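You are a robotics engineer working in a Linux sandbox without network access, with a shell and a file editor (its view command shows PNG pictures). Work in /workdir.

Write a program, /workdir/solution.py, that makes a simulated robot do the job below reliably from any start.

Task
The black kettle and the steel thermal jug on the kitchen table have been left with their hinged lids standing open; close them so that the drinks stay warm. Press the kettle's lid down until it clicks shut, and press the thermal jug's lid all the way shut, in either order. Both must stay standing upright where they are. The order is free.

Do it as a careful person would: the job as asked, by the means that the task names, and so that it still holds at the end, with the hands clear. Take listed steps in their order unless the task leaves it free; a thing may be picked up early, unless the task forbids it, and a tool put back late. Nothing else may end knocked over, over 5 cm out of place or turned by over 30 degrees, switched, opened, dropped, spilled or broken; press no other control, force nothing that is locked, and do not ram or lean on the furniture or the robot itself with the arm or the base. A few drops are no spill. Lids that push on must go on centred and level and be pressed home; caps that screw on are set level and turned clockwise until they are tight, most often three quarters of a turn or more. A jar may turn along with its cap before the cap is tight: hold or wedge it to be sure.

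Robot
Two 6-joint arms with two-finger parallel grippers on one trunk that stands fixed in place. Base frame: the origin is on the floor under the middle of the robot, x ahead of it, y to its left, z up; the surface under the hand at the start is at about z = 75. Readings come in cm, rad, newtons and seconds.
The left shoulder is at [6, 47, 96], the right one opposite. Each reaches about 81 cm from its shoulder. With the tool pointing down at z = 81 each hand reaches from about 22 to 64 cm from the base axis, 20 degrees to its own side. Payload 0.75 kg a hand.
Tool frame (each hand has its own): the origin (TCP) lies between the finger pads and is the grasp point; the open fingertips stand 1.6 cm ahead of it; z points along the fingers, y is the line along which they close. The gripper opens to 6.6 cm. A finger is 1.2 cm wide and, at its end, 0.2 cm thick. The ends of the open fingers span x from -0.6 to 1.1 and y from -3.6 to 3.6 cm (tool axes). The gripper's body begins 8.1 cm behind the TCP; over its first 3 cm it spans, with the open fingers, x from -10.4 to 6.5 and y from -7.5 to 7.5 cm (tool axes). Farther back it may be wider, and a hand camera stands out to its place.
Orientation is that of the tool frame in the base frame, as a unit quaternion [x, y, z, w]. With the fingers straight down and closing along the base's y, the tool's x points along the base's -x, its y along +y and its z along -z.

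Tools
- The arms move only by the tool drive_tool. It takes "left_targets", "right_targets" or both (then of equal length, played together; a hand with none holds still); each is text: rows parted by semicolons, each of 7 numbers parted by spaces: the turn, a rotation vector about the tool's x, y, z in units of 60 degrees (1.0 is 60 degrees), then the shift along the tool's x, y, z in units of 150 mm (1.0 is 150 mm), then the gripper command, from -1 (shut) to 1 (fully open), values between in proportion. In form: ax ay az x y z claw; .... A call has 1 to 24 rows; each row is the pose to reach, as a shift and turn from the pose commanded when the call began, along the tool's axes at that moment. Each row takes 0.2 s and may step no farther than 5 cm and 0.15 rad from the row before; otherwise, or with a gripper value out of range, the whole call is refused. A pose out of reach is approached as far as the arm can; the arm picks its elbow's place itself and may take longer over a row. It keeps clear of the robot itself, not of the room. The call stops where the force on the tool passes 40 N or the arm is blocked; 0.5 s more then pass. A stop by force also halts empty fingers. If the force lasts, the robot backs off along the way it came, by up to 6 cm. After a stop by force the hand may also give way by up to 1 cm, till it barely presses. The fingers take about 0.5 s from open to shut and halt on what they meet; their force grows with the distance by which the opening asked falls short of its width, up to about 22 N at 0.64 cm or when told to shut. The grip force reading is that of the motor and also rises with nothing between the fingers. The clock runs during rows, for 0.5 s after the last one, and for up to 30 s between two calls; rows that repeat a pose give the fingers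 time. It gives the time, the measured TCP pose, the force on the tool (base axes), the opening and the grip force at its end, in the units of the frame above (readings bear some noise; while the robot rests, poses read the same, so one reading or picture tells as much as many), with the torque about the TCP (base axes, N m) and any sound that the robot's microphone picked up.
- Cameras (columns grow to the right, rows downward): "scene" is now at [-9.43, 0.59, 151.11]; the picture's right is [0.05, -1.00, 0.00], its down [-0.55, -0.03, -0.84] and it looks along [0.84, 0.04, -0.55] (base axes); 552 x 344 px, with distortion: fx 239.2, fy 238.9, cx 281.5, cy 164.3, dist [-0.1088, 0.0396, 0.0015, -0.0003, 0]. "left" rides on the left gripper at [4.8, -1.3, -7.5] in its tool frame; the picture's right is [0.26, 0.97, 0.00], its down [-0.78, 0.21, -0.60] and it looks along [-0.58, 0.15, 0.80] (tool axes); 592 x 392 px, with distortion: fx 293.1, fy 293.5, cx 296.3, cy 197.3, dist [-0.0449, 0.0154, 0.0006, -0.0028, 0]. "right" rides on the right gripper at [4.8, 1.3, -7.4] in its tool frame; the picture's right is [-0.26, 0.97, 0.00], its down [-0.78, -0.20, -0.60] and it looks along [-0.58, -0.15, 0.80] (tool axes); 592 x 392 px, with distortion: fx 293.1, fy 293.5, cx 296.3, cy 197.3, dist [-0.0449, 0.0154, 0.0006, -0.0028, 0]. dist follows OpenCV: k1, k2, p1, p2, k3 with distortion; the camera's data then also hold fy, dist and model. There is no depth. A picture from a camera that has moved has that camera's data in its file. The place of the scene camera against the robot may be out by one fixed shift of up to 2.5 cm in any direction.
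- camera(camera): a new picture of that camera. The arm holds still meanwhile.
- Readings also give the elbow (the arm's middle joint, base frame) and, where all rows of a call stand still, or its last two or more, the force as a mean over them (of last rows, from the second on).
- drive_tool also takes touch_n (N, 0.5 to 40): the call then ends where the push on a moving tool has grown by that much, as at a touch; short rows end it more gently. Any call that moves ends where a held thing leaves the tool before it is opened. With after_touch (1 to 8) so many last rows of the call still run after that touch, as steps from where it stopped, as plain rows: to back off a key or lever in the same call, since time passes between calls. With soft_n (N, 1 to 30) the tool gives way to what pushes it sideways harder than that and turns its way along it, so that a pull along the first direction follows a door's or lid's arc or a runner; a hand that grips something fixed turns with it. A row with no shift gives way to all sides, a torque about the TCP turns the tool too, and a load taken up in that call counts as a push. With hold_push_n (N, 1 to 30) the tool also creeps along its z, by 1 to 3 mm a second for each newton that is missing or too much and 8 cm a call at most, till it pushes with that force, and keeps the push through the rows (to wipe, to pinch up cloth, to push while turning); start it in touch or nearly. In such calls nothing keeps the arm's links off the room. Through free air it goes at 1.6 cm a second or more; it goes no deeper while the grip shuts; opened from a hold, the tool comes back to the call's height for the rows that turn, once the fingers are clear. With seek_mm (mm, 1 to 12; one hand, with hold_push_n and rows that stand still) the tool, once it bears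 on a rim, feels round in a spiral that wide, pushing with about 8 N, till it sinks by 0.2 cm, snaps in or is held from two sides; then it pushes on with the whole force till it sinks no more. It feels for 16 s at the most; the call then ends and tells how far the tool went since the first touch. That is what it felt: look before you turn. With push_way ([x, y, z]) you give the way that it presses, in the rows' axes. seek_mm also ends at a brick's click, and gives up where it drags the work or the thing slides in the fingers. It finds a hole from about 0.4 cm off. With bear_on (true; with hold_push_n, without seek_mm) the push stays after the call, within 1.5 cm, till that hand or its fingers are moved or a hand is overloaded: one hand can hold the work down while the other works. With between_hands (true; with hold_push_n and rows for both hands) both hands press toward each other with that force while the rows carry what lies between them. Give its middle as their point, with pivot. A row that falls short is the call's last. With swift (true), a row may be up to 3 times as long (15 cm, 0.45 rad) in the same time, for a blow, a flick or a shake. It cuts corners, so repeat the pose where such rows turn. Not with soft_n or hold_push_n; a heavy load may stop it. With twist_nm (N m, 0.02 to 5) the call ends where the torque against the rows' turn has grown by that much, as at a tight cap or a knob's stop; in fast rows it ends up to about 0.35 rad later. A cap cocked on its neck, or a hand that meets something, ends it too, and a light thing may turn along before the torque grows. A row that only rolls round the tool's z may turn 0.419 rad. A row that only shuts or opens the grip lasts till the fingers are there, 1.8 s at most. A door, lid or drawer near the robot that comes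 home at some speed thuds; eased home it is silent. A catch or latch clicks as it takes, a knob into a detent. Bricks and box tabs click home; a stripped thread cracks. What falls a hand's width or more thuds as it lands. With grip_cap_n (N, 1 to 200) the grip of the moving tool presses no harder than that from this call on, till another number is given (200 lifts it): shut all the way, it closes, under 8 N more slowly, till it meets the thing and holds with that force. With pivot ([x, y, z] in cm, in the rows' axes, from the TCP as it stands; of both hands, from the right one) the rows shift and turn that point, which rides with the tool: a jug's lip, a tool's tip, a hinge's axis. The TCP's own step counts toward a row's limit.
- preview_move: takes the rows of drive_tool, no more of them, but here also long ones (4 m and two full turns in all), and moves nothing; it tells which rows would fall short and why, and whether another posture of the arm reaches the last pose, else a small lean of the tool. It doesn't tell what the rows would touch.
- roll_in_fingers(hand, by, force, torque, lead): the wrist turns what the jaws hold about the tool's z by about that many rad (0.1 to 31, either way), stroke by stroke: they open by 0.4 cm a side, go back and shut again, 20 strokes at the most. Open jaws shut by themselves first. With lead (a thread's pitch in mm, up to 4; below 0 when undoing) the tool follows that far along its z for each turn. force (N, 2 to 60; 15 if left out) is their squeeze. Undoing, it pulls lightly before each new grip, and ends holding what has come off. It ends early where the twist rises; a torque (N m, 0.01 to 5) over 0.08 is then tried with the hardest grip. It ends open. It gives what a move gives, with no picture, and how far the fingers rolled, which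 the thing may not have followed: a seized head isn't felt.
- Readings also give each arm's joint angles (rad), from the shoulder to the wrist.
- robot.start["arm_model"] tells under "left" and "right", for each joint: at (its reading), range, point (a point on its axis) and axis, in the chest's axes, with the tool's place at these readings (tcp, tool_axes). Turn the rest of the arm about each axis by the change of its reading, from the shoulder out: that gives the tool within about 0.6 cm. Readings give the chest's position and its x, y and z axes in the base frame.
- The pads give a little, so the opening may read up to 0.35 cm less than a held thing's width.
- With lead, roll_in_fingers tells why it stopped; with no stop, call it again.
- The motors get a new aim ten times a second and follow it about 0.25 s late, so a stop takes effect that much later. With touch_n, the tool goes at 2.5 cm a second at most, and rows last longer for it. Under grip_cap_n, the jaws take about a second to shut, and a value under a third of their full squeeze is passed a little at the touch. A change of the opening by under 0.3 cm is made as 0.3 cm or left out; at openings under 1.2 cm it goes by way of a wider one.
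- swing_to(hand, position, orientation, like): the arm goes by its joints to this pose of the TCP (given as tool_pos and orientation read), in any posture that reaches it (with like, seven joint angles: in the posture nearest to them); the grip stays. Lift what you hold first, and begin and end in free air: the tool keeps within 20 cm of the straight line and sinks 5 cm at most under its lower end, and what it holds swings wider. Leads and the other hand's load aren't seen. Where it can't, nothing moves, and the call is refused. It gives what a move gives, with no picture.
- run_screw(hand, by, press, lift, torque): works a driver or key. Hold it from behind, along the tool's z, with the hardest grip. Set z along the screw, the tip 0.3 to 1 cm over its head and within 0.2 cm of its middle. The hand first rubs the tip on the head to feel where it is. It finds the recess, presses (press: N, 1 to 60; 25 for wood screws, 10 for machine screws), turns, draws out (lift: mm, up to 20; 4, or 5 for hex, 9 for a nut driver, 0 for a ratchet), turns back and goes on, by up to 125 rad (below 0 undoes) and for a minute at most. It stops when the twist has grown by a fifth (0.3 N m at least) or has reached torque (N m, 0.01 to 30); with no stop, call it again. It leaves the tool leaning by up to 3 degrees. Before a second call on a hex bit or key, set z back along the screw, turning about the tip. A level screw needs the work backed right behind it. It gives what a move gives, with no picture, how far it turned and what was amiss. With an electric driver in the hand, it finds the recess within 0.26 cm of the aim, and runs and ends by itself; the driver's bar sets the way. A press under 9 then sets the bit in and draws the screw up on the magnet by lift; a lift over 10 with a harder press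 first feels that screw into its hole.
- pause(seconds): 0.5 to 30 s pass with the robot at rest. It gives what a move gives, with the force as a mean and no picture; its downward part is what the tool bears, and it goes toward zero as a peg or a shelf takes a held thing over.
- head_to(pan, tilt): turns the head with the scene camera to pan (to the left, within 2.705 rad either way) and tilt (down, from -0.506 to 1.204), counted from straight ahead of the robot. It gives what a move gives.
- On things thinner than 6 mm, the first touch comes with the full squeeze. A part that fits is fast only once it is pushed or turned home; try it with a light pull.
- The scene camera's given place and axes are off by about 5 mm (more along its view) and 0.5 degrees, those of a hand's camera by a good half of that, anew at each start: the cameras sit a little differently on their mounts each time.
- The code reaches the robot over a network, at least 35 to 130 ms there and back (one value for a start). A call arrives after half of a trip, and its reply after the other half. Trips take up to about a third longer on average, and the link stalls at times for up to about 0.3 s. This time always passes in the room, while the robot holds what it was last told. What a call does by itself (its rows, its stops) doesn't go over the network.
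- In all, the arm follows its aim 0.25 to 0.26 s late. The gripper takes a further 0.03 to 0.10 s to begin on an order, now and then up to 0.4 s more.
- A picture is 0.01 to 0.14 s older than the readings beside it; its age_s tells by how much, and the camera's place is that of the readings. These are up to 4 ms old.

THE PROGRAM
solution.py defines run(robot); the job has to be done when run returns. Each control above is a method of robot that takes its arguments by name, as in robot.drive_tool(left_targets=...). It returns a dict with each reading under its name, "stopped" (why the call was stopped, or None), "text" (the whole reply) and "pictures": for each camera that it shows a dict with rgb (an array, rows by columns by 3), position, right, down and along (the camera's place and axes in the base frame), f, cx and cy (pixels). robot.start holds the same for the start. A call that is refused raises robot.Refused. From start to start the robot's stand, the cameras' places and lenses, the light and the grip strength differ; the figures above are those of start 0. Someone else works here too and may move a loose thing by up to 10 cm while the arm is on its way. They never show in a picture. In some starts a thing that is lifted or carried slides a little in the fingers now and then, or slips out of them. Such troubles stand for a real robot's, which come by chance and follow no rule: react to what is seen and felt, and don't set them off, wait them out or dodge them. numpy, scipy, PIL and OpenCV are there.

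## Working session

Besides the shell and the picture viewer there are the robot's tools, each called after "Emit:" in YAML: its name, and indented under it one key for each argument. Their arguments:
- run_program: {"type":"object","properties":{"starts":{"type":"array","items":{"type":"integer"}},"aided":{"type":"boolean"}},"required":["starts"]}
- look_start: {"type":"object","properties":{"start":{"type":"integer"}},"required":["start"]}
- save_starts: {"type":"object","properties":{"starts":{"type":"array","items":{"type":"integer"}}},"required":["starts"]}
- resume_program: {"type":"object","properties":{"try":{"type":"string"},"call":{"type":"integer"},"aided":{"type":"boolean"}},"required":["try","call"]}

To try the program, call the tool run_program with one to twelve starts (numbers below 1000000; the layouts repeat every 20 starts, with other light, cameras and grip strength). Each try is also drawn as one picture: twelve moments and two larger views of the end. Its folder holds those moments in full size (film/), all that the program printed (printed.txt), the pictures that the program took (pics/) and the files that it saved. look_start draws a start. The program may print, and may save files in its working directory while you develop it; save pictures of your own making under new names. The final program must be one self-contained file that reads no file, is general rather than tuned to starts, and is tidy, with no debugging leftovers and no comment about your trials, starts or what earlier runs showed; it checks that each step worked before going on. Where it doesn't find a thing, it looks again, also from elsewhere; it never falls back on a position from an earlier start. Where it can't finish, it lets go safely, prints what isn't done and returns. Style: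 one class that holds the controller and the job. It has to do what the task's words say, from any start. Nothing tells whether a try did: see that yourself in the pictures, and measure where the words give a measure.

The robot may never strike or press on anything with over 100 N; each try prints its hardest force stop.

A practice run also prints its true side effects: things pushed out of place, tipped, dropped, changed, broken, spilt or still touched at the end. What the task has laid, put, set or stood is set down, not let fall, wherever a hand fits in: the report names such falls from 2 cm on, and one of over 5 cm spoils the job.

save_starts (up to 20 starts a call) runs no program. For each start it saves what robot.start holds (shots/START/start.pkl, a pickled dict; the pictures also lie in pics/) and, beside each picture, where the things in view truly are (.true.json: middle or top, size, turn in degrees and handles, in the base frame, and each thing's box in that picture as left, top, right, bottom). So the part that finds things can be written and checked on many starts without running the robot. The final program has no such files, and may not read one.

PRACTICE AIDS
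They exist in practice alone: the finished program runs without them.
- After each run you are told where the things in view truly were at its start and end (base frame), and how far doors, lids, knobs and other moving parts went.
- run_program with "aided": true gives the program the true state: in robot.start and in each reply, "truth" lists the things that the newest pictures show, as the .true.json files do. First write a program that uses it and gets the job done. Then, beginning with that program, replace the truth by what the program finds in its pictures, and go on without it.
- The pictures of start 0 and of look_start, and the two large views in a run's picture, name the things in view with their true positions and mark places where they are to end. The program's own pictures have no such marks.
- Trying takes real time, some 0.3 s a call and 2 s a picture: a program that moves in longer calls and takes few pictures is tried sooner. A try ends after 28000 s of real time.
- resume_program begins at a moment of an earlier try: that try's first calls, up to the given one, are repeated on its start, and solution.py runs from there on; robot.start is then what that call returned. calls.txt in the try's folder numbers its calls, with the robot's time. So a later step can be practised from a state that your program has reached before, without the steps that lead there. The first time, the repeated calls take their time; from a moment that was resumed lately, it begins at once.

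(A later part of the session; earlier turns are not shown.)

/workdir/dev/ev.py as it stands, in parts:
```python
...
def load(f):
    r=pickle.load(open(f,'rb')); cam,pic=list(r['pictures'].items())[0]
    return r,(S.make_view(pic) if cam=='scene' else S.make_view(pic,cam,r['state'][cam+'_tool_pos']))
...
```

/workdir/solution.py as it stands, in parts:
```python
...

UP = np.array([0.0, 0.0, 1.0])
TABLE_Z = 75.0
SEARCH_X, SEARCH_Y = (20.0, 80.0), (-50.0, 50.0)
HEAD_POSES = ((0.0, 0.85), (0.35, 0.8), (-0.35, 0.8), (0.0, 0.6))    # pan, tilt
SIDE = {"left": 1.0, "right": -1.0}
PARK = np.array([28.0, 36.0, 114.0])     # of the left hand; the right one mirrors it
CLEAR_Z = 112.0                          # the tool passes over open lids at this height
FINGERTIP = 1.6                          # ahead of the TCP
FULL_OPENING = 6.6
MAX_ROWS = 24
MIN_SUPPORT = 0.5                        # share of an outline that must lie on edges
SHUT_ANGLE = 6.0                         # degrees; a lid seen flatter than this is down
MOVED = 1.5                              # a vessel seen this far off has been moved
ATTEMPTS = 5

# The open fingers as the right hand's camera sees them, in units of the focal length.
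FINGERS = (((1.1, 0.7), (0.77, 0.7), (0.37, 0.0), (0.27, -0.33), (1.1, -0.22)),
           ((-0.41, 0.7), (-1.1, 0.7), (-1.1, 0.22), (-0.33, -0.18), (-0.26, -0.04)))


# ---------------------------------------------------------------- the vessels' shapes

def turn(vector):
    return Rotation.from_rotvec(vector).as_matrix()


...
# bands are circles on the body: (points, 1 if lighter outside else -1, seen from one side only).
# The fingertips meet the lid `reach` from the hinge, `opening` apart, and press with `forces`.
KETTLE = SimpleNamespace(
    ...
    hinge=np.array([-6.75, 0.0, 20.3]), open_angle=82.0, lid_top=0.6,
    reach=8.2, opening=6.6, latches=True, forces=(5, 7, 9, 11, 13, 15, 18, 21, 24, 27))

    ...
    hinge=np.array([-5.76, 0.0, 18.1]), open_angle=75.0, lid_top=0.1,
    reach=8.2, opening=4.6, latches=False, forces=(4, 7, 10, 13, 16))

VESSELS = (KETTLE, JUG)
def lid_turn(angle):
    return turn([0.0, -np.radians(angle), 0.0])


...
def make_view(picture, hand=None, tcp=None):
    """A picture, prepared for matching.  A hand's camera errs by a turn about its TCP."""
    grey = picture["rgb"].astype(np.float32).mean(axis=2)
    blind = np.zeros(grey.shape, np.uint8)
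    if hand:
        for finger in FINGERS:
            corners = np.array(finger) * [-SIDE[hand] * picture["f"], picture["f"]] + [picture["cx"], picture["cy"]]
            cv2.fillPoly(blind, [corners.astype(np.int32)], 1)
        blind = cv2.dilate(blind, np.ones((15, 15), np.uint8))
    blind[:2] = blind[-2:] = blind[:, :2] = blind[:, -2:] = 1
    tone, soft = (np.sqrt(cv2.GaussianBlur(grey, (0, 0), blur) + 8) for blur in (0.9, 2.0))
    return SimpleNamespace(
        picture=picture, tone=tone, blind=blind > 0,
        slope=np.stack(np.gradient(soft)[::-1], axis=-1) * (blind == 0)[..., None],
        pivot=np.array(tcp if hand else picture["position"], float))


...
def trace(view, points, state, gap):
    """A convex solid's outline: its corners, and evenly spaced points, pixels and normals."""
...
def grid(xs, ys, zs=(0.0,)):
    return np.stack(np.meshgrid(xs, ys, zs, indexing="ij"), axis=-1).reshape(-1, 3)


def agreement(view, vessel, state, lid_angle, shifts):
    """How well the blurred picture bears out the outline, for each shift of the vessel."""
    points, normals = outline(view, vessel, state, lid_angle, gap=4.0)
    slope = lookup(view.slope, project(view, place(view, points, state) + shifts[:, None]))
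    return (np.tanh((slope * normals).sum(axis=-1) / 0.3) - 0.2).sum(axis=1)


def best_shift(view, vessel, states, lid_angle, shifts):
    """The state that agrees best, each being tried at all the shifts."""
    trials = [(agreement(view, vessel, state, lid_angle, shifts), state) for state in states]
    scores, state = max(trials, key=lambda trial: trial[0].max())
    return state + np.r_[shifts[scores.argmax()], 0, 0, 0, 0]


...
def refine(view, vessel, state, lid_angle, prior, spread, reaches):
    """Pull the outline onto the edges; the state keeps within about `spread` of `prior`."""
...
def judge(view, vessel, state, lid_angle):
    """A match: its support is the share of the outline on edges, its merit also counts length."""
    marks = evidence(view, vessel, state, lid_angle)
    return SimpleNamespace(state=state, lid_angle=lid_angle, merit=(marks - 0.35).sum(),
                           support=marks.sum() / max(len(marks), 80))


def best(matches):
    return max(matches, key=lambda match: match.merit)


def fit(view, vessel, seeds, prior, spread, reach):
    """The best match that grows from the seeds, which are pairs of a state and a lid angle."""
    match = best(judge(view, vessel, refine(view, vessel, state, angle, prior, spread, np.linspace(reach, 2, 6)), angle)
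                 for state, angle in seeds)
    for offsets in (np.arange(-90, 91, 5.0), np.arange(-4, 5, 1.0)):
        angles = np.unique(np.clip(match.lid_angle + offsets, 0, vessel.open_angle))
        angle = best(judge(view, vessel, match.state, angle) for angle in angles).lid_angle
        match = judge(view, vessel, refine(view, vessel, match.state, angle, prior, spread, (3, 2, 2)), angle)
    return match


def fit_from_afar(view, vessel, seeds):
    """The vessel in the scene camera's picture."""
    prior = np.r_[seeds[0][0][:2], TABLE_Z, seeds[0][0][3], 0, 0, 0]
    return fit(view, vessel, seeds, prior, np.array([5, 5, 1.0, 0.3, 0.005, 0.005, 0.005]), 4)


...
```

```bash
cd /workdir && python3 - <<'E'
import pickle,numpy as np
s=pickle.load(open('shots/0/start.pkl','rb'))
for h in ('left','right'):
    m=s['arm_model'][h]
    for k in m: print(h,k,np.round(m[k],2).tolist())
print([k for k in s])
E
grep -v MOVED runs/005_start9/printed.txt | cut -c1-150 | head -48
```

```text
left at [0.87, 0.16, 0.0, 1.09, -0.0, 1.9, 0.87]
left range [[-3.05, 3.05], [-1.82, 1.22], [0.0, 0.0], [0.03, 3.11], [-3.05, 3.05], [-1.83, 2.2], [-3.05, 3.05]]
left point [[6.0, 47.0, -4.8], [6.0, 47.0, 0.0], [6.0, 47.0, 0.0], [12.84, 38.84, 28.67], [25.02, 24.31, 35.02], [31.11, 17.04, 38.19], [31.04, 17.13, 27.72]]
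left axis [[0.0, 0.0, -1.0], [0.77, 0.64, 0.0], [0.0, 0.0, 0.0], [0.77, 0.64, 0.0], [-0.61, 0.73, -0.32], [0.77, 0.64, 0.0], [0.01, -0.01, 1.0]]
lean 10 [ 0.85970877  0.53124429  0.59854256 -0.01062752  1.83698053  2.42593814]
right t 14.1 cmd [ 39.41  -8.52 112.  ] at [ 39.39  -8.67 112.19] dR [0.1 0.2 0.3] F [-16.5, -18.9, -15.8] stop None {}
right t 15.3 cmd [ 39.41  -8.52 105.87] at [ 39.65  -8.35 104.48] dR [-1.2  1.3  0.3] F [17.4, 19.5, 8.0] stop None {}
     kettle lid 81.9 [[39.5, -16.7, 85.2], 90.0, 0]
right t 17.4 cmd [ 39.41 -12.98 105.23] at [ 39.58 -12.66 104.08] dR [-1.1  1.2  0.1] F [14.0, 15.7, 6.3] stop None {}
     kettle lid 79.1 [[39.6, -16.7, 85.2], 90.0, 0]
right t 19.5 cmd [ 39.41 -17.96 103.45] at [ 39.51 -17.72 102.55] dR [-0.8  1.1  0.2] F [13.2, 13.5, 5.5] stop None {}
     kettle lid 2.7 [[39.6, -16.7, 85.2], 90.0, 0]
right t 21.7 cmd [ 39.41 -20.8   99.3 ] at [ 39.46 -20.59  98.55] dR [-0.7  1.1  0.2] F [13.6, 11.2, 3.0] stop None {}
     kettle lid 2.7 [[39.6, -16.7, 85.2], 90.0, 0]
right t 26.3 cmd [ 39.41 -21.15  97.29] at [ 39.46 -20.78  98.26] dR [ 1.  -0.4  0. ] F [8.4, 7.6, 16.7] stop None {}
     kettle lid 1.9 [[39.6, -16.7, 85.1], 90.0, 0]
right t 28.4 cmd [ 39.41 -21.15  97.29] at [ 39.45 -20.8   98.26] dR [ 1.1 -0.5 -0. ] F [4.6, 6.7, 14.5] stop None {}
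force 6
     kettle lid 1.9 [[39.6, -16.7, 85.1], 90.0, 0]
right t 30.6 cmd [ 39.45 -20.8   98.26] at [ 39.47 -20.79  98.25] dR [0. 0. 0.] F [5.6, 5.5, 15.7] stop None {}
force 9
     kettle lid 1.9 [[39.6, -16.7, 85.1], 90.0, 0]
right t 32.7 cmd [ 39.47 -20.79  98.25] at [ 39.46 -20.8   98.22] dR [ 0.2 -0.2 -0. ] F [6.3, 5.3, 16.9] stop None {}
force 12
     kettle lid 1.7 [[39.6, -16.7, 85.1], 90.0, 0]
HEARD click
right t 34.9 cmd [ 39.46 -20.8   98.22] at [ 39.49 -20.78  98.01] dR [ 0.4 -0.4  0.1] F [4.0, 3.8, 23.1] stop None {}
force 16
     kettle lid -0.0 [[39.6, -16.6, 85.1], 90.0, 0]
right t 36.4 cmd [ 39.49 -20.78 112.  ] at [ 39.52 -20.94 110.34] dR [-1.3  1.1  0.1] F [-11.7, -10.1, -9.3] stop None {}
     kettle lid -0.0 [[39.6, -16.6, 85.2], 90.0, 0]
lean 10 [ 0.76945579  0.53705127  0.58752672  0.00853911  1.84294644 -1.11450552]
left t 49.3 cmd [ 42.5   11.42 112.  ] at [ 42.27  11.63 112.31] dR [-0.4  0.2  0.1] F [-20.0, 16.3, -16.6] stop None {}
left t 50.5 cmd [ 42.5   11.42 103.72] at [ 42.52  11.3  102.52] dR [1.  1.7 0.1] F [18.2, -18.4, 6.1] stop None {}
     jug lid 75.0 [[41.1, 6.3, 84.0], 72.0, 0]
left t 52.5 cmd [ 41.15   7.29 102.56] at [ 41.07   7.55 102.86] dR [-0.2  0.2  0.1] F [-15.8, 17.7, -9.3] stop None {}
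     jug lid 75.0 [[41.1, 6.3, 84.0], 72.0, 0]
left t 54.7 cmd [ 39.99   3.73 100.76] at [ 39.89   4.04 101.12] dR [ 0.1  0.4 -0. ] F [-14.4, 19.2, -7.3] stop None {}
     jug lid 49.0 [[41.1, 6.3, 84.0], 72.0, 0]
left t 56.9 cmd [39.2   1.31 96.66] at [39.23  1.39 97.51] dR [-0.4 -0.1 -0. ] F [3.3, -4.6, 7.5] stop None {}
     jug lid 15.0 [[41.1, 6.3, 84.0], 72.0, 0]
HEARD thud
left t 61.4 cmd [39.12  1.08 94.72] at [39.14  1.11 95.54] dR [-0.5  0.  -0. ] F [5.9, -8.4, 9.7] stop None {}
     jug lid -0.0 [[41.1, 6.3, 84.0], 72.0, 0]
left t 63.6 cmd [39.12  1.08 94.72] at [39.17  1.07 95.56] dR [-0.6 -0.2 -0. ] F [5.7, -7.1, 7.5] stop None {}
force 3
     jug lid -0.0 [[41.1, 6.3, 84.0], 72.0, 0]
left t 65.7 cmd [39.17  1.07 95.56] at [39.2   0.99 95.54] dR [-0.3 -0.1 -0. ] F [2.1, -1.5, 9.0] stop None {}
force 6
     jug lid -0.0 [[41.1, 6.2, 84.0], 73.0, 0]
left t 67.1 cmd [ 39.2    0.99 112.  ] at [ 39.19   1.24 105.01] dR [0.2 0.2 0.3] F [-12.0, 17.8, -8.9] stop None {}
     jug lid -0.0 [[41.2, 6.1, 84.0], 71.0, 0]Traceback (most recent call last):
  File "<stdin>", line 5, in <module>
    return _wrapfunc(a, 'round', decimals=decimals, out=out)
    return _wrapit(obj, method, *args, **kwds)
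    result = getattr(arr, method)(*args, **kwds)
numpy._core._exceptions._UFuncOutputCastingError: Cannot cast ufunc 'multiply' output from dtype('float64') to dtype('bool') with casting rule 'same_kind'
```

```bash
cd /workdir && python3 - <<'E'
import glob,pickle,numpy as np
for tag in ('hi','p0'):
  out=[]
  for f in sorted(glob.glob('runs/005_*/shot_*_scene_%s.pkl'%tag)):
    s=pickle.load(open(f,'rb'))['state']; h='right' if int(f.split('shot_')[1][:3])<11 else 'left'
    out.append((round(s[h+'_joint angles'][3],2),int(np.linalg.norm(s[h+'_force']))))
  print(tag,sorted(out))
s=pickle.load(open('shots/0/start.pkl','rb')); print(list(s['arm_model']),list(s['arm_model']['left']), s['arm_model']['left']['tcp'])
for n in range(20):
    s=pickle.load(open(f'shots/{n}/start.pkl','rb')); print(n,np.round(s['left_tool_pos']),np.round(s['right_tool_pos']),end=' | ')
E
grep -h -o -E "[^.]*(reach|short)[^.]*\." runs/005_start9/calls.txt | head -3; tail -3 runs/005_start9/calls.txt | cut -c1-300
```

```text
hi [(0.59, 28), (0.59, 29), (0.59, 29), (0.6, 28), (0.6, 31), (0.61, 29), (0.61, 30), (0.62, 31), (0.65, 29), (0.66, 34), (0.67, 31), (0.68, 31), (0.69, 32), (0.71, 31), (0.72, 29), (0.72, 32), (0.72, 32), (0.73, 29), (0.74, 24), (0.74, 31), (0.75, 23), (0.99, 22), (0.99, 22), (0.99, 26)]
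p0 [(0.97, 27), (0.98, 27), (0.98, 28), (0.99, 29), (1.0, 27), (1.0, 28), (1.0, 31), (1.02, 28), (1.02, 29), (1.02, 29), (1.02, 30), (1.04, 27), (1.06, 27), (1.07, 24), (1.07, 26), (1.08, 24), (1.13, 25), (1.13, 25), (1.13, 26), (1.14, 24), (1.15, 22), (1.32, 20), (1.32, 22), (1.33, 22)]
['left', 'right'] ['at', 'range', 'point', 'axis', 'slides', 'tcp', 'tool_axes'] [30.99, 17.21, 18.22]
0 [ 31.  17. 114.] [ 27.  -9. 114.] | 1 [ 30.  47. 117.] [ 30. -18. 117.] | 2 [ 27.  10. 114.] [ 25. -14. 117.] | 3 [ 26.  14. 114.] [ 27. -12. 114.] | 4 [ 28.   8. 114.] [ 30. -20. 114.] | 5 [ 28.   9. 114.] [ 30. -18. 114.] | 6 [ 27.  11. 114.] [ 27. -64. 113.] | 7 [ 28.   6. 114.] [ 30. -18. 114.] | 8 [ 27.  12. 114.] [ 31. -17. 114.] | 9 [ 28.   7. 114.] [ 29. -20. 114.] | 10 [ 26.  12. 114.] [ 27. -12. 114.] | 11 [ 28.   9. 114.] [ 26. -12. 114.] | 12 [ 28.   9. 114.] [ 31. -17. 114.] | 13 [ 28.   7. 114.] [ 25. -66. 114.] | 14 [ 28.   9. 114.] [ 27. -12. 114.] | 15 [ 28.   8. 114.] [ 31. -17. 114.] | 16 [ 27.  12. 114.] [ 25. -66. 113.] | 17 [ 28.   7. 114.] [ 26. -13. 114.] | 18 [ 26.  12. 114.] [ 26. -13. 114.] | 19 [ 27.  10. 114.] [ 26. -13. 114.] | 51 71.0 s camera
52 74.0 s drive_tool
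53 74.0 s camera
```

```bash
cd /workdir && python3 - <<'E'
s=open('solution.py').read()
s=s[:s.index('def fit_from_afar')]
s=s.replace('''HEAD_POSES = ((0.0, 0.85), (0.35, 0.8), (-0.35, 0.8), (0.0, 0.6))    # pan, tilt
SIDE = {"left": 1.0, "right": -1.0}
PARK = np.array([28.0, 36.0, 114.0])     # of the left hand; the right one mirrors it
CLEAR_Z = 112.0                          # the tool passes over open lids at this height
FINGERTIP = 1.6                          # ahead of the TCP
FULL_OPENING = 6.6
MAX_ROWS = 24
MIN_SUPPORT = 0.5                        # share of an outline that must lie on edges
SHUT_ANGLE = 6.0                         # degrees; a lid seen flatter than this is down
MOVED = 1.5                              # a vessel seen this far off has been moved
ATTEMPTS = 5
''','''HEAD_POSES = ((0.0, 0.85), (0.35, 0.8), (-0.35, 0.8), (0.0, 0.6))    # pan, tilt
SIDE = {"left": 1.0, "right": -1.0}
PARK = np.array([28.0, 36.0, 112.5])     # of the left fingertips; the right ones mirror it
LOOKOUT = np.array([26.0, 14.0, 114.0])  # likewise, for searching the table with a hand's camera
CLEAR_Z = 111.0                          # the fingertips pass over open lids at this height
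FINGERTIP = 1.6                          # ahead of the TCP
FULL_OPENING = 6.6
MAX_ROWS = 24
STRETCH = 0.95                           # share of its length to which an arm is stretched at most
ON_TARGET = 2.5                          # the soft arm rests within this of its command
MIN_SUPPORT = 0.5                        # share of an outline that must lie on edges
SHUT_ANGLE = 6.0                         # degrees; a lid seen flatter than this is down
MOVED = 1.5                              # a vessel seen this far off has been moved
FIRM_PUSH = 15.0                         # newtons, on a lid that has no catch
ATTEMPTS = 5
''')
s=s.replace("`opening` apart, and press with `forces`.","and `opening` apart.").replace("from the hinge, and `opening`","from the hinge and `opening`")
s=s.replace(", forces=(5, 7, 9, 11, 13, 15, 18, 21, 24, 27))",")").replace(", forces=(4, 7, 10, 13, 16))",")")
s=s.replace('''        pivot=np.array(tcp if hand else picture["position"], float))''','''        pivot=np.array(tcp if hand else picture["position"], float),
        spread=np.array([3, 3, 0.6, 0.02, 0.04, 0.04, 0.035] if hand else [5, 5, 1, 0.02, 0.005, 0.005, 0.005]))''')
a=s.index('def fit(view'); 
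s=s[:a]+'''def fit(view, vessel, seeds, rough, yaw_known):
    """The best match that grows from the seeds, which are pairs of a state and a lid angle."""
    prior = np.r_[rough[:2], TABLE_Z, rough[3], 0, 0, 0]
    spread = view.spread + np.r_[0, 0, 0, 0 if yaw_known else 0.3, 0, 0, 0]

    def settle(state, lid_angle, reaches):
        return judge(view, vessel, refine(view, vessel, state, lid_angle, prior, spread, reaches), lid_angle)

    match = best(settle(state, angle, np.linspace(6 if yaw_known else 4, 2, 6)) for state, angle in seeds)
    for offsets in (np.arange(-90, 91, 5.0), np.arange(-4, 5, 1.0)):
        angles = np.unique(np.clip(match.lid_angle + offsets, 0, vessel.open_angle))
        angle = best(judge(view, vessel, match.state, angle) for angle in angles).lid_angle
        match = settle(match.state, angle, (3, 2, 2))
    return match


def fit_closely(view, vessel, rough):
    """The vessel in a hand's picture, given its rough state."""
    span = np.arange(-6, 6.1, 0.6)
    tilted = [np.r_[rough[:2], TABLE_Z, rough[3], tilt] for tilt in grid((-0.05, 0, 0.05), (-0.05, 0, 0.05))]
    seeds = [(best_shift(view, vessel, [state], angle, grid(span, span, (-1, 0, 1))), angle)
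             for state in tilted for angle in (0.0, vessel.open_angle)]
    return fit(view, vessel, seeds, rough, yaw_known=True)


def candidates(view, vessel, count=4):
    """Fits of the vessel at the places on the table that look most like its body."""
    tile = np.arange(10.0)
    scores = np.block([[agreement(view, vessel, np.r_[x + 5, y + 5, TABLE_Z, 0, 0, 0, 0], None,
                                  grid(tile - 5, tile - 5)).reshape(10, 10)
                        for y in np.arange(*SEARCH_Y, 10)] for x in np.arange(*SEARCH_X, 10)])
    peaks = np.argwhere(scores == maximum_filter(scores, size=9))
    span = np.arange(-2, 2.1, 0.5)
    for i, j in sorted(peaks, key=lambda peak: -scores[tuple(peak)])[:count]:
        turned = [np.r_[SEARCH_X[0] + i, SEARCH_Y[0] + j, TABLE_Z, yaw, 0, 0, 0]
                  for yaw in np.radians(np.arange(-180, 180, 12))]
        seeds = [(best_shift(view, vessel, turned, angle, grid(span, span)), angle)
                 for angle in (vessel.open_angle, 0.0)]
        yield fit(view, vessel, seeds, seeds[0][0], yaw_known=False)


def apart(one, other):
    return np.linalg.norm(one.state[:2] - other.state[:2])


def find_vessels(view):
    """The vessels in a picture, by name.  The best match takes its place first."""
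    matches = [(vessel.name, match) for vessel in VESSELS for match in candidates(view, vessel)]
    found = {}
    for name, match in sorted(matches, key=lambda item: -item[1].support):
        if match.support >= MIN_SUPPORT and name not in found and all(apart(match, o) > 11 for o in found.values()):
            found[name] = match
    return found


# ---------------------------------------------------------------- reaching
# A pose is the place of the fingertips and the tool's axes, as the columns of a matrix.

def level(vector):
    flat = np.asarray(vector) * [1, 1, 0]
    return flat / np.linalg.norm(flat)


def at_height(point, z):
    return np.r_[point[:2], z]


def measure_arm(start, hand):
    """The shoulder's place, the length from there to the wrist, and from there to the fingertips."""
    model = start["arm_model"][hand]
    points = np.array(model["point"])
    shoulder, elbow, wrist = points[[1, 3, 5]]
    return SimpleNamespace(
        shoulder=start["chest position"] + shoulder @ np.array(start["chest axes"]),
        length=np.linalg.norm(elbow - shoulder) + np.linalg.norm(wrist - elbow),
        hand_length=np.linalg.norm(model["tcp"] - wrist) + FINGERTIP)


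def posture(arm, tip, gaze):
    """Fingers down at tip, the camera looking along gaze; they lean outward only as reach needs."""
    downward = np.column_stack([-gaze, np.cross(UP, gaze), -UP])
    axis = np.cross(level(tip - arm.shoulder), UP)
    for lean in np.radians(np.arange(0, 56, 0.5)):
        frame = turn(lean * axis) @ downward
        if np.linalg.norm(tip - arm.hand_length * frame[:, 2] - arm.shoulder) <= STRETCH * arm.length:
            break
    return tip, frame


def interpolate(start, poses, pace):
    """Poses from start through all the given ones, `pace` apart at most."""
    steps = []
    for (tip, frame), (next_tip, next_frame) in zip([start] + poses, poses):
        swing = Rotation.from_matrix(next_frame @ frame.T).as_rotvec()
        count = int(max(np.linalg.norm(next_tip - tip) / pace, np.linalg.norm(swing) / 0.1)) + 1
        steps += [(tip + share * (next_tip - tip), turn(share * swing) @ frame)
                  for share in np.arange(1, count + 1) / count]
    return steps


def tcp_of(pose):
    tip, frame = pose
    return tip - FINGERTIP * frame[:, 2]


def as_rows(start, poses, opening):
    """drive_tool's text for these poses."""
    rows = [np.r_[Rotation.from_matrix(start[1].T @ pose[1]).as_rotvec() / np.radians(60),
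                  start[1].T @ (tcp_of(pose) - tcp_of(start)) / 15, 2 * opening / FULL_OPENING - 1]
            for pose in poses]
    return "; ".join(" ".join(f"{value:.5f}" for value in row) for row in rows)


def over_lid(vessel, state, lid_angle, gap=0.0):
    """The point `gap` off the place on the lid that the fingertips push."""
    local = vessel.hinge + lid_turn(lid_angle) @ [vessel.reach, 0, vessel.lid_top + gap]
    return state[:3] + turn(state[3] * UP) @ local


def stroke(vessel, state):
    """The fingertips' way: down behind the open lid, up to it, and round until it is nearly shut."""
    behind = over_lid(vessel, state, vessel.open_angle, gap=5.0)
    arc = [over_lid(vessel, state, angle, gap=0.4) for angle in np.linspace(vessel.open_angle, 15, 9)]
    return [at_height(behind, CLEAR_Z), behind] + arc


# ---------------------------------------------------------------- the job

class Setback(Exception):
    """A step did not work."""


class LidCloser:
    def __init__(self, robot):
        self.robot = robot
        self.readings = robot.start
        self.arms = {hand: measure_arm(robot.start, hand) for hand in SIDE}
        self.command = {hand: self.pose(hand) for hand in SIDE}
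        self.opening = {hand: FULL_OPENING for hand in SIDE}
        self.clicked = False

    # -- the controller

    def call(self, control, **arguments):
        reply = control(**arguments)
        self.clicked |= "click" in str(reply.get("heard"))
        if "left_tool_pos" in reply:
            self.readings = reply
        return reply

    def pose(self, hand):
        frame = Rotation.from_quat(self.readings[f"{hand}_orientation"]).as_matrix()
        return self.readings[f"{hand}_tool_pos"] + FINGERTIP * frame[:, 2], frame

    def view(self, camera):
        picture = self.call(self.robot.camera, camera=camera)["pictures"][camera]
        return make_view(picture, camera, tcp_of(self.pose(camera))) if camera in SIDE else make_view(picture)

    def drive(self, hand, poses, pace):
        """Go through the poses by `pace` a row; False if the robot stopped on the way."""
        steps = interpolate(self.command[hand], poses, pace)
        for first in range(0, len(steps), MAX_ROWS):
            batch = steps[first:first + MAX_ROWS]
            rows = as_rows(self.command[hand], batch, self.opening[hand])
            if self.call(self.robot.drive_tool, **{f"{hand}_targets": rows})["stopped"]:
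                self.command[hand] = self.pose(hand)
                return False
            self.command[hand] = batch[-1]
        return True

    def move(self, hand, tips, gaze, pace=2.5):
        """Take the fingertips through these points, and check that they got to the last."""
        if not self.drive(hand, [posture(self.arms[hand], tip, gaze) for tip in tips], pace):
            raise Setback(f"the {hand} hand was stopped on its way")
        if np.linalg.norm(self.pose(hand)[0] - tips[-1]) > ON_TARGET:
            self.command[hand] = self.pose(hand)
            raise Setback(f"the {hand} hand did not get to its place")

    def lift(self, hand):
        tip, frame = self.command[hand]
        if tip[2] < CLEAR_Z:
            self.move(hand, [at_height(tip, CLEAR_Z)], level(-frame[:, 0]), pace=1.5)
        self.opening[hand] = FULL_OPENING

    def park(self, hand):
        """Up and aside, out of the scene camera's sight of the table."""
        for _ in range(3):
            try:
                self.lift(hand)
                return self.move(hand, [PARK * [1, SIDE[hand], 1]], AHEAD)
            except Setback as setback:
                print(f"Parking: {setback}.")

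    # -- finding

    def search(self, vessel):
        """The vessel's rough place: by the scene camera, else by the hands' cameras."""
        for pan, tilt in HEAD_POSES:
            self.call(self.robot.head_to, pan=pan, tilt=tilt)
            match = find_vessels(self.view("scene")).get(vessel.name)
            if match:
                return match
        for hand, side in SIDE.items():
            self.move(hand, [LOOKOUT * [1, side, 1]], AHEAD)
            match = find_vessels(self.view(hand)).get(vessel.name)
            self.park(hand)
            if match:
                return match
        raise Setback("it is nowhere to be seen")

    def choose_hand(self, vessel, match):
        """The hand that can shut the lid with its fingers leaning least."""
        def strain(hand):
            arm = self.arms[hand]
            return max(np.linalg.norm(tip + arm.hand_length * UP - arm.shoulder) for tip in stroke(vessel, match.state))
        return min(SIDE, key=strain)

    def inspect(self, hand, vessel, rough):
        """The vessel as the hand's own camera sees it, from another side if the view is poor."""
        top = rough.state[:3] + vessel.hinge[2] * UP
        for bearing in (0.0, 0.6, -0.6):
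            gaze = turn(bearing * UP) @ level(top - self.arms[hand].shoulder)
            self.move(hand, [at_height(top - 12 * gaze, max(top[2] + 17, CLEAR_Z))], gaze)
            match = fit_closely(self.view(hand), vessel, rough.state)
            if match.support >= MIN_SUPPORT:
                return match
        raise Setback(f"the {hand} camera does not see it where it was")

    def check_unmoved(self, vessel, rough):
        match = find_vessels(self.view("scene")).get(vessel.name)
        if match and apart(match, rough) > MOVED:
            raise Setback("it has been moved")

    # -- shutting

    def lead_down(self, hand, vessel, rough, match):
        """Get behind the open lid and lead it round its hinge until it is nearly shut."""
        above, behind, *arc = stroke(vessel, match.state)
        spout = turn(match.state[3] * UP) @ AHEAD
        gaze = spout if spout @ (above - self.arms[hand].shoulder) > 0 else -spout
        self.opening[hand] = vessel.opening
        self.move(hand, [above], gaze)
        self.check_unmoved(vessel, rough)
        self.move(hand, [behind], gaze, pace=1.0)
        self.move(hand, arc, gaze, pace=0.5)

    def press_home(self, hand, vessel, match, push):
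        """Ease the lid down until it clicks or, given a push in newtons, bears that without yielding."""
        home_z = over_lid(vessel, match.state, 0.0)[2]
        height = self.pose(hand)[0][2]
        while push or not self.clicked:
            tip, frame = self.command[hand]
            if height < home_z - 2 or tip[2] < height - 5:
                raise Setback("its lid did not go home under the fingers")
            stopped = not self.drive(hand, [(tip - 0.4 * UP, frame)], pace=0.03)
            height, before = self.pose(hand)[0][2], height
            firm = stopped or push and before - height < 0.1 and self.readings[f"{hand}_force"][2] > push
            if firm and push and height < home_z + 2:
                return
            if stopped and (push or not self.clicked):
                raise Setback("its lid would not go home")

    def shut(self, vessel):
        """Shut one lid; True once it has been felt to go home and is seen to be down."""
        went_home = False
        for attempt in range(ATTEMPTS):
            try:
                rough = self.search(vessel)
                hand = self.choose_hand(vessel, rough)
                match = self.inspect(hand, vessel, rough)
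                if not went_home or match.lid_angle > SHUT_ANGLE:
                    self.clicked = False
                    self.lead_down(hand, vessel, rough, match)
                    by_click = vessel.latches and not went_home
                    self.press_home(hand, vessel, match, push=None if by_click else FIRM_PUSH + 4 * attempt)
                    went_home = True
                    self.lift(hand)
                    match = self.inspect(hand, vessel, match)
                if match.lid_angle <= SHUT_ANGLE:
                    return True
                raise Setback("its lid still stands open")
            except Setback as setback:
                print(f"The {vessel.name}: {setback}.")
            finally:
                for hand in SIDE:
                    self.park(hand)
        return False

    def run(self):
        for hand in SIDE:
            self.park(hand)
        for vessel in VESSELS:
            if self.shut(vessel):
                print(f"The {vessel.name}'s lid is shut.")
            else:
                print(f"Not done: the {vessel.name}'s lid could not be shut for certain.")


def run(robot):
    LidCloser(robot).run()
'''
s=s.replace("UP = np.array([0.0, 0.0, 1.0])","AHEAD, UP = np.array([1.0, 0.0, 0.0]), np.array([0.0, 0.0, 1.0])")
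open('solution.py','w').write(s)
open('dev/main.py','w').write(s)
E
cat > dev/trace.py <<'E'

# ---- development tracing (not part of the final program)
import pickle as _p
_log = open('trace.txt', 'w')
np.set_printoptions(precision=2, suppress=True, linewidth=200)
def _w(*a): print(*a, file=_log); _log.flush()
_call = LidCloser.call
def _tcall(self, control, **kw):
    r = _call(self, control, **kw)
    hs = [h for h in SIDE if h + '_targets' in kw]
    if hs:
        h = hs[0]
        _w(h[0], 't', r['clock'], 'n', kw[h + '_targets'].count(';') + 1, 'prevcmd', self.command[h][0], 'tip', self.pose(h)[0], 'lean %.0f' % np.degrees(np.arccos(-self.pose(h)[1][2, 2])), 'el', r[h + '_joint angles'][3], 'F', r[h + '_force'], r.get('heard', ''), (r['stopped'] or '')[:90])
    elif r.get('heard'): _w('HEARD', r['heard'])
    if r.get('pictures'):
        self._n = getattr(self, '_n', 0) + 1
        c = list(r['pictures'])[0]
        _p.dump(dict(pictures=r['pictures'], state={k: v for k, v in self.readings.items() if k not in ('pictures', 'text', 'truth')}), open('shot_%02d_%s.pkl' % (self._n, c), 'wb'))
    return r
LidCloser.call = _tcall
def _wrap(name):
    f = getattr(LidCloser, name)
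    def g(self, *a, **k):
        m = f(self, *a, **k)
        _w('##', name, '' if m is None else (m.state[:3], np.degrees(m.state[3:]), m.lid_angle, round(m.support, 2)))
        return m
    setattr(LidCloser, name, g)
for _n in ('search', 'inspect', 'lead_down', 'press_home'): _wrap(_n)
E
cat dev/main.py dev/trace.py > solution.py; python3 -c "
import pickle,solution as S,numpy as np
s=pickle.load(open('shots/0/start.pkl','rb'))
for h in S.SIDE: print(S.measure_arm(s,h))
"; rm -f trace.txt
```

```text
namespace(shoulder=array([ 6.  , 46.99, 95.99]), length=np.float64(60.57771823527294), hand_length=np.float64(21.5710840967635))
namespace(shoulder=array([  6.  , -47.01,  95.99]), length=np.float64(60.58062610386058), hand_length=np.float64(21.57126435656992))
```

Emit:
run_program:
  starts: [20,21]

```text
start 20: the program ran to its end; ended at 155 s after 59 calls; force stops 1, the hardest at 40 N; side effects: none; picture: runs/006_start20/film.png
truly, at the start (base frame, cm): kettle lid middle [39.5, -3.5, 101.5], turned to 81.9 degrees (shut 0.0, open 82.0); jug lid middle [41.4, 17.3, 97.1], turned to 75.0 degrees (shut 0.0, open 75.0); thermal jug middle [41.1, 16.3, 84.0], turned 72.0 degrees; kettle middle [39.5, -6.7, 85.2], turned 90.0 degrees; kettle switch middle [39.5, 1.4, 77.3], turned to 0.0 degrees (shut 0.0, open 14.0)
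truly, at the end (base frame, cm): kettle lid middle [39.6, -8.9, 95.3], turned to -0.0 degrees (shut 0.0, open 82.0); jug lid middle [40.5, 14.5, 92.9], turned to -0.0 degrees (shut 0.0, open 75.0); thermal jug middle [41.0, 16.3, 84.0], turned 72.0 degrees; kettle middle [39.6, -6.8, 85.2], turned 90.0 degrees
truly, parts that move: kettle lid turns from 0 (shut) to 82 (open) degrees: 81.9 at the start, -0 to 81.9 on the way, -0 at the end; jug lid turns from 0 (shut) to 75 (open) degrees: 75 at the start, -0 to 75 on the way, -0 at the end; kettle switch turns from 0 (shut) to 14 (open) degrees: 0 at the start, 0 to 0 on the way, 0 at the end
The kettle: the left hand did not get to its place.
The kettle's lid is shut.
The thermal jug: the left hand did not get to its place.
The thermal jug's lid is shut.

start 21: the program ran to its end; ended at 133 s after 48 calls; force stops 0; side effects: none; picture: runs/006_start21/film.png
truly, at the start (base frame, cm): kettle lid middle [39.5, -13.5, 101.5], turned to 81.9 degrees (shut 0.0, open 82.0); jug lid middle [41.4, 7.3, 97.1], turned to 75.0 degrees (shut 0.0, open 75.0); thermal jug middle [41.1, 6.3, 84.0], turned 72.0 degrees; kettle middle [39.5, -16.7, 85.2], turned 90.0 degrees; kettle switch middle [39.5, -8.6, 77.3], turned to 0.0 degrees (shut 0.0, open 14.0)
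truly, at the end (base frame, cm): kettle lid middle [39.5, -18.8, 95.3], turned to -0.0 degrees (shut 0.0, open 82.0); jug lid middle [40.6, 4.3, 92.9], turned to -0.0 degrees (shut 0.0, open 75.0); kettle middle [39.6, -16.7, 85.2], turned 90.0 degrees
truly, parts that move: kettle lid turns from 0 (shut) to 82 (open) degrees: 81.9 at the start, -0 to 81.9 on the way, -0 at the end; jug lid turns from 0 (shut) to 75 (open) degrees: 75 at the start, -0 to 75 on the way, -0 at the end; kettle switch turns from 0 (shut) to 14 (open) degrees: 0 at the start, 0 to 0 on the way, 0 at the end
The kettle's lid is shut.
The thermal jug's lid is shut.
```

```bash
cd /workdir && cut -c1-190 runs/006_start20/trace.txt
```

```text
l t 2.4 n 8 prevcmd [ 30.24  18.46 112.63] tip [ 28.16  35.67 112.38] lean 1 el 1.639 F [9.8, -5.7, 9.3]  
r t 5.1 n 11 prevcmd [ 27.36  -9.75 112.61] tip [ 28.29 -35.84 112.3 ] lean 0 el 1.644 F [10.5, 6.8, 9.6]  
## search (array([39.85, -8.23, 74.53]), array([-90.29,   0.01,  -0.01,  -0.  ]), np.float64(82.0), np.float64(0.81))
l t 12.5 n 14 prevcmd [ 28.   36.  112.5] tip [ 33.47   2.58 111.8 ] lean 21 el 0.867 F [-12.3, 20.4, -15.5]  
## inspect (array([ 40.11, -10.66,  74.74]), array([-90.23,   0.21,   1.12,  -0.08]), np.float64(82.0), np.float64(0.54))
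l t 15.7 n 6 prevcmd [ 33.58   2.   111.83] tip [ 39.9    0.68 111.55] lean 31 el 0.843 F [-3.3, 4.5, 0.7]  
l t 20.7 n 8 prevcmd [ 40.15   0.49 111.  ] tip [ 40.11   0.63 104.12] lean 20 el 0.84 F [-16.3, 20.6, -11.2]  
l t 26.1 n 24 prevcmd [ 40.15   0.49 103.94] tip [ 40.27  -9.11 101.92] lean 37 el 0.824 F [2.1, -1.8, 5.7]  
l t 28.6 n 10 prevcmd [ 40.11  -9.22 101.35] tip [ 40.21 -11.33  98.45] lean 39 el 0.838 F [-1.8, 3.5, 4.1]  
## lead_down 
l t 32.0 n 14 prevcmd [ 40.1  -11.57  98.13] tip [ 40.2  -11.65  98.08] lean 39 el 0.846 F [8.8, -13.9, 9.1]  
l t 35.4 n 14 prevcmd [ 40.1  -11.57  97.73] tip [ 40.2  -11.73  98.01] lean 40 el 0.859 F [12.4, -20.4, 14.7]  
l t 38.7 n 14 prevcmd [ 40.1  -11.57  97.33] tip [ 40.19 -11.75  98.  ] lean 40 el 0.874 F [11.3, -18.0, 14.6]  
l t 42.1 n 14 prevcmd [ 40.1  -11.57  96.93] tip [ 40.16 -11.82  97.82] lean 40 el 0.883 F [4.1, -5.5, 9.9] click 
## press_home 
l t 44.6 n 10 prevcmd [ 40.1  -11.57  96.53] tip [ 40.11 -11.97 107.93] lean 51 el 0.852 F [-0.3, 0.8, -8.5]  
l t 45.8 n 3 prevcmd [ 40.11 -11.97 107.93] tip [ 40.23 -11.94 111.03] lean 55 el 0.833 F [-0.9, 0.9, -7.4]  
l t 50.5 n 21 prevcmd [ 40.11 -11.97 111.  ] tip [ 28.08  36.37 113.06] lean 3 el 1.653 F [9.1, -5.0, 6.9]  
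r t 51.3 n 1 prevcmd [ 28.  -36.  112.5] tip [ 28.05 -36.12 112.35] lean 1 el 1.651 F [2.0, 1.2, 0.6]  
## search (array([39.93, -8.29, 74.64]), array([-89.23,   0.01,  -0.01,  -0.  ]), np.float64(2.0), np.float64(0.8))
l t 58.5 n 14 prevcmd [ 28.   36.  112.5] tip [ 33.33   2.91 114.15] lean 25 el 0.874 F [-11.5, 20.1, -15.9]  
## inspect (array([ 38.65, -10.3 ,  74.96]), array([-89.16,  -0.07,   4.97,   0.01]), np.float64(1.0), np.float64(0.64))
l t 63.3 n 14 prevcmd [ 33.66   1.94 111.94] tip [ 28.36  36.46 112.86] lean 3 el 1.653 F [11.0, -5.8, 8.1]  
r t 64.0 n 1 prevcmd [ 28.  -36.  112.5] tip [ 28.03 -36.13 112.38] lean 1 el 1.651 F [0.8, 0.1, 1.0]  
## search (array([39.8 , 14.23, 75.02]), array([-107.93,   -0.  ,    0.01,   -0.  ]), np.float64(74.0), np.float64(0.66))
l t 70.0 n 8 prevcmd [ 28.   36.  112.5] tip [ 30.86  23.36 112.2 ] lean 3 el 1.377 F [-9.0, 9.8, -10.5]  
## inspect (array([40.09, 12.12, 75.11]), array([-107.87,   -1.88,    2.69,   -0.08]), np.float64(75.0), np.float64(0.68))
l t 74.4 n 12 prevcmd [ 31.19  22.58 111.  ] tip [ 42.37  20.85 112.92] lean 6 el 0.853 F [-18.2, 12.0, -17.2]  
l t 79.7 n 9 prevcmd [ 42.72  20.27 111.  ] tip [ 43.09  20.41 103.37] lean 2 el 1.173 F [15.1, -10.0, 8.1]  
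l t 85.1 n 24 prevcmd [ 42.72  20.27 102.45] tip [ 40.39  12.28 101.37] lean 3 el 1.084 F [4.7, -3.0, 7.0]  
l t 87.7 n 10 prevcmd [40.04 11.94 98.86] tip [39.87 10.04 98.49] lean 3 el 1.103 F [4.1, -3.7, 8.0]  
l t 90.1 n 9 prevcmd [39.87 10.04 98.49] tip [ 40.     9.66 109.05] lean 12 el 0.843 F [-0.8, 1.8, -7.2]  
l t 94.5 n 19 prevcmd [ 39.87  10.04 111.  ] tip [ 28.33  35.81 112.05] lean 0 el 1.653 F [9.4, -6.7, 8.2]  
r t 95.2 n 1 prevcmd [ 28.  -36.  112.5] tip [ 28.   -36.15 112.44] lean 1 el 1.651 F [1.1, -0.3, 1.2]  
## search (array([39.93, 14.24, 74.82]), array([-108.14,   -0.04,    0.  ,   -0.  ]), np.float64(34.0), np.float64(0.71))
l t 101.2 n 8 prevcmd [ 28.   36.  112.5] tip [ 31.13  22.8  110.81] lean 0 el 1.367 F [-10.1, 10.9, -12.2]  
## inspect (array([40.3 , 11.92, 74.98]), array([-108.22,   -2.26,    2.44,    0.36]), np.float64(35.0), np.float64(0.73))
l t 105.7 n 12 prevcmd [ 31.3   22.57 111.  ] tip [ 42.76  19.94 110.49] lean 3 el 0.857 F [-19.2, 14.5, -15.2]  
l t 110.8 n 9 prevcmd [ 42.98  20.05 111.  ] tip [ 42.95  19.86 101.18] lean 1 el 1.168 F [14.9, -10.2, 7.1]  
l t 116.1 n 24 prevcmd [ 42.98  20.05 102.32] tip [40.11 11.93 98.28] lean 1 el 1.082 F [-12.5, 12.7, -4.1]  
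l t 118.7 n 10 prevcmd [40.24 11.74 98.72] tip [39.82  9.96 95.66] lean 0 el 1.105 F [3.5, -3.5, 6.7]  
## lead_down 
l t 122.0 n 14 prevcmd [39.66  9.99 95.69] tip [39.72 10.03 95.04] lean 0 el 1.122 F [6.1, -6.8, 7.3]  
l t 125.4 n 14 prevcmd [39.66  9.99 95.29] tip [39.75  9.96 94.8 ] lean 0 el 1.129 F [2.4, -1.3, 5.9]  
l t 128.8 n 14 prevcmd [39.66  9.99 94.89] tip [39.71  9.98 94.35] lean 0 el 1.141 F [5.0, -5.1, 5.6]  
l t 132.1 n 14 prevcmd [39.66  9.99 94.49] tip [39.7   9.97 94.06] lean 0 el 1.15 F [2.3, -2.4, 6.5]  
l t 135.5 n 14 prevcmd [39.66  9.99 94.09] tip [39.7   9.94 93.57] lean 0 el 1.161 F [-0.9, 0.7, 4.6]  
l t 138.8 n 14 prevcmd [39.66  9.99 93.69] tip [39.7   9.94 93.23] lean 0 el 1.171 F [6.8, -6.7, 9.2]  
l t 142.2 n 14 prevcmd [39.66  9.99 93.29] tip [39.82  9.83 93.23] lean 1 el 1.178 F [9.7, -11.0, 13.7]  
l t 144.2 n 14 prevcmd [39.66  9.99 92.89] tip [39.78  9.81 93.25] lean 1 el 1.183 F [-1.0, 1.9, 2.1]  stopped in row 8 (left hand): the force on the tool passed its limit at 40 N (the readi
## press_home 
l t 147.2 n 12 prevcmd [39.78  9.81 93.25] tip [ 39.9    9.56 109.39] lean 13 el 0.867 F [-1.0, 2.3, -9.5]  
l t 150.1 n 12 prevcmd [ 39.78   9.81 111.  ] tip [ 32.35  20.15 110.55] lean 0 el 1.26 F [12.3, -13.4, 9.5]  
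## inspect (array([39.37, 12.8 , 74.91]), array([-108.17,   -0.18,    4.11,   -0.13]), np.float64(3.0), np.float64(0.57))
l t 153.8 n 8 prevcmd [ 31.91  20.5  111.  ] tip [ 28.27  35.85 112.48] lean 0 el 1.642 F [9.8, -6.4, 8.1]  
r t 154.5 n 1 prevcmd [ 28.  -36.  112.5] tip [ 27.98 -36.15 112.48] lean 1 el 1.651 F [0.9, 0.8, 0.1]  
```

View /workdir/runs/006_start20/film.png

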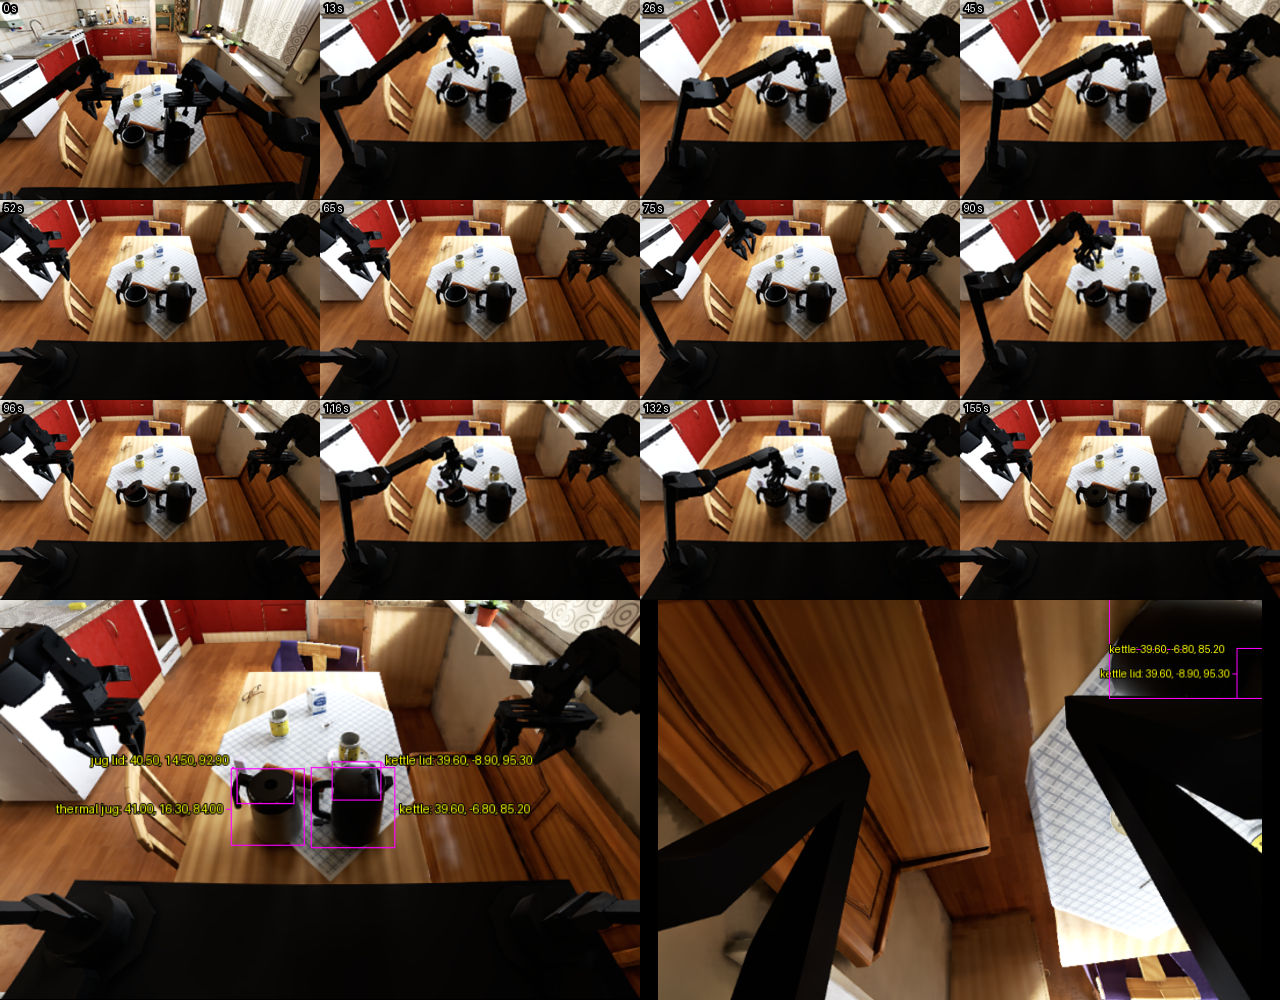

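```bash
cd /workdir && python3 - <<'E'
s=open('dev/main.py').read()
s=s.replace("ON_TARGET = 2.5 ","ON_TARGET = 3.5 ").replace("FIRM_PUSH = 15.0 ","FIRM_PUSH = 10.0 ")
s=s.replace('''    for lean in np.radians(np.arange(0, 56, 0.5)):
        frame = turn(lean * axis) @ downward
        if np.linalg.norm(tip - arm.hand_length * frame[:, 2] - arm.shoulder) <= STRETCH * arm.length:
            break
    return tip, frame
''','''    for lean in np.radians(np.arange(0, 65, 0.5)):
        frame = turn(lean * axis) @ downward
        if np.linalg.norm(tip - arm.hand_length * frame[:, 2] - arm.shoulder) <= STRETCH * arm.length:
            return tip, frame
    raise Setback("a place on the way is out of reach")
''')
s=s.replace('''class Setback(Exception):
    """A step did not work."""


''','')
s=s.replace('''# ---------------------------------------------------------------- the vessels' shapes''','''class Setback(Exception):
    """A step did not work."""


# ---------------------------------------------------------------- the vessels' shapes''')
s=s.replace('''            self.command[hand] = self.pose(hand)
            raise Setback(f"the {hand} hand did not get''','''            raise Setback(f"the {hand} hand did not get''')
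a=s.index("    def park(self"); b=s.index("    # -- finding")
s=s[:a]+'''    def park(self):
        """Both hands up and aside, where they leave the scene camera a clear view."""
        for hand, side in SIDE.items():
            place = PARK * [1, side, 1]
            for _ in range(3):
                if np.allclose(self.command[hand][0], place):
                    break
                try:
                    self.lift(hand)
                    self.move(hand, [place], AHEAD)
                except Setback as setback:
                    print(f"Parking: {setback}.")

'''+s[b:]
s=s.replace("            self.park(hand)\n            if match","            self.park()\n            if match")
s=s.replace('''                for hand in SIDE:
                    self.park(hand)
        return False''','''                self.park()
        return False''').replace('''        for hand in SIDE:
            self.park(hand)
        for vessel''','''        self.park()
        for vessel''')
a=s.index("    def choose_hand"); b=s.index("    def inspect")
s=s[:a]+'''    def choose_hand(self, vessel, match):
        """The hand whose shoulder is nearer to the far end of the stroke."""
        tips = np.array(stroke(vessel, match.state))
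        return min(SIDE, key=lambda hand: np.linalg.norm((tips - self.arms[hand].shoulder)[:, :2], axis=1).max())

'''+s[b:]
s=s.replace("[(tip - 0.4 * UP, frame)], pace=0.03)","[(tip - 0.3 * UP, frame)], pace=0.03)")
open('dev/main.py','w').write(s)
E
cat dev/main.py dev/trace.py > solution.py
cat > dev/sum.py <<'E'
import sys,glob,re
for d in sorted(glob.glob('runs/%s_*'%sys.argv[1])):
    L=open(d+'/trace.txt').read().split('\n'); out=[]
    F=lambda l:[float(x) for x in re.search(r'F \[(.*?)\]',l).group(1).split(',')]
    Z=lambda l,k:float(re.search(k+r' \[(.*?)\]',l).group(1).split()[2])
    for i,l in enumerate(L):
        if l.startswith('## inspect'):
            n=re.findall(r'float64\((.*?)\)',l); out.append('[%s %s]'%(n[0][:-2],n[1]))
        if l.startswith('## press'):
            out.append('%s z%.1f lag%.1f Fz%.0f/%.0f'%(L[i-1][0],Z(L[i-1],'tip'),Z(L[i-1],'tip')-Z(L[i-1],'prevcmd')+.3,F(L[i-2])[2] if 'F [' in L[i-2] else 0,F(L[i-1])[2]))
        if 'thud' in l: out.append('THUD')
        if 'stopped' in l: out.append('STOP')
    print(d[9:],*out)
E
```

```text
(no output)
```

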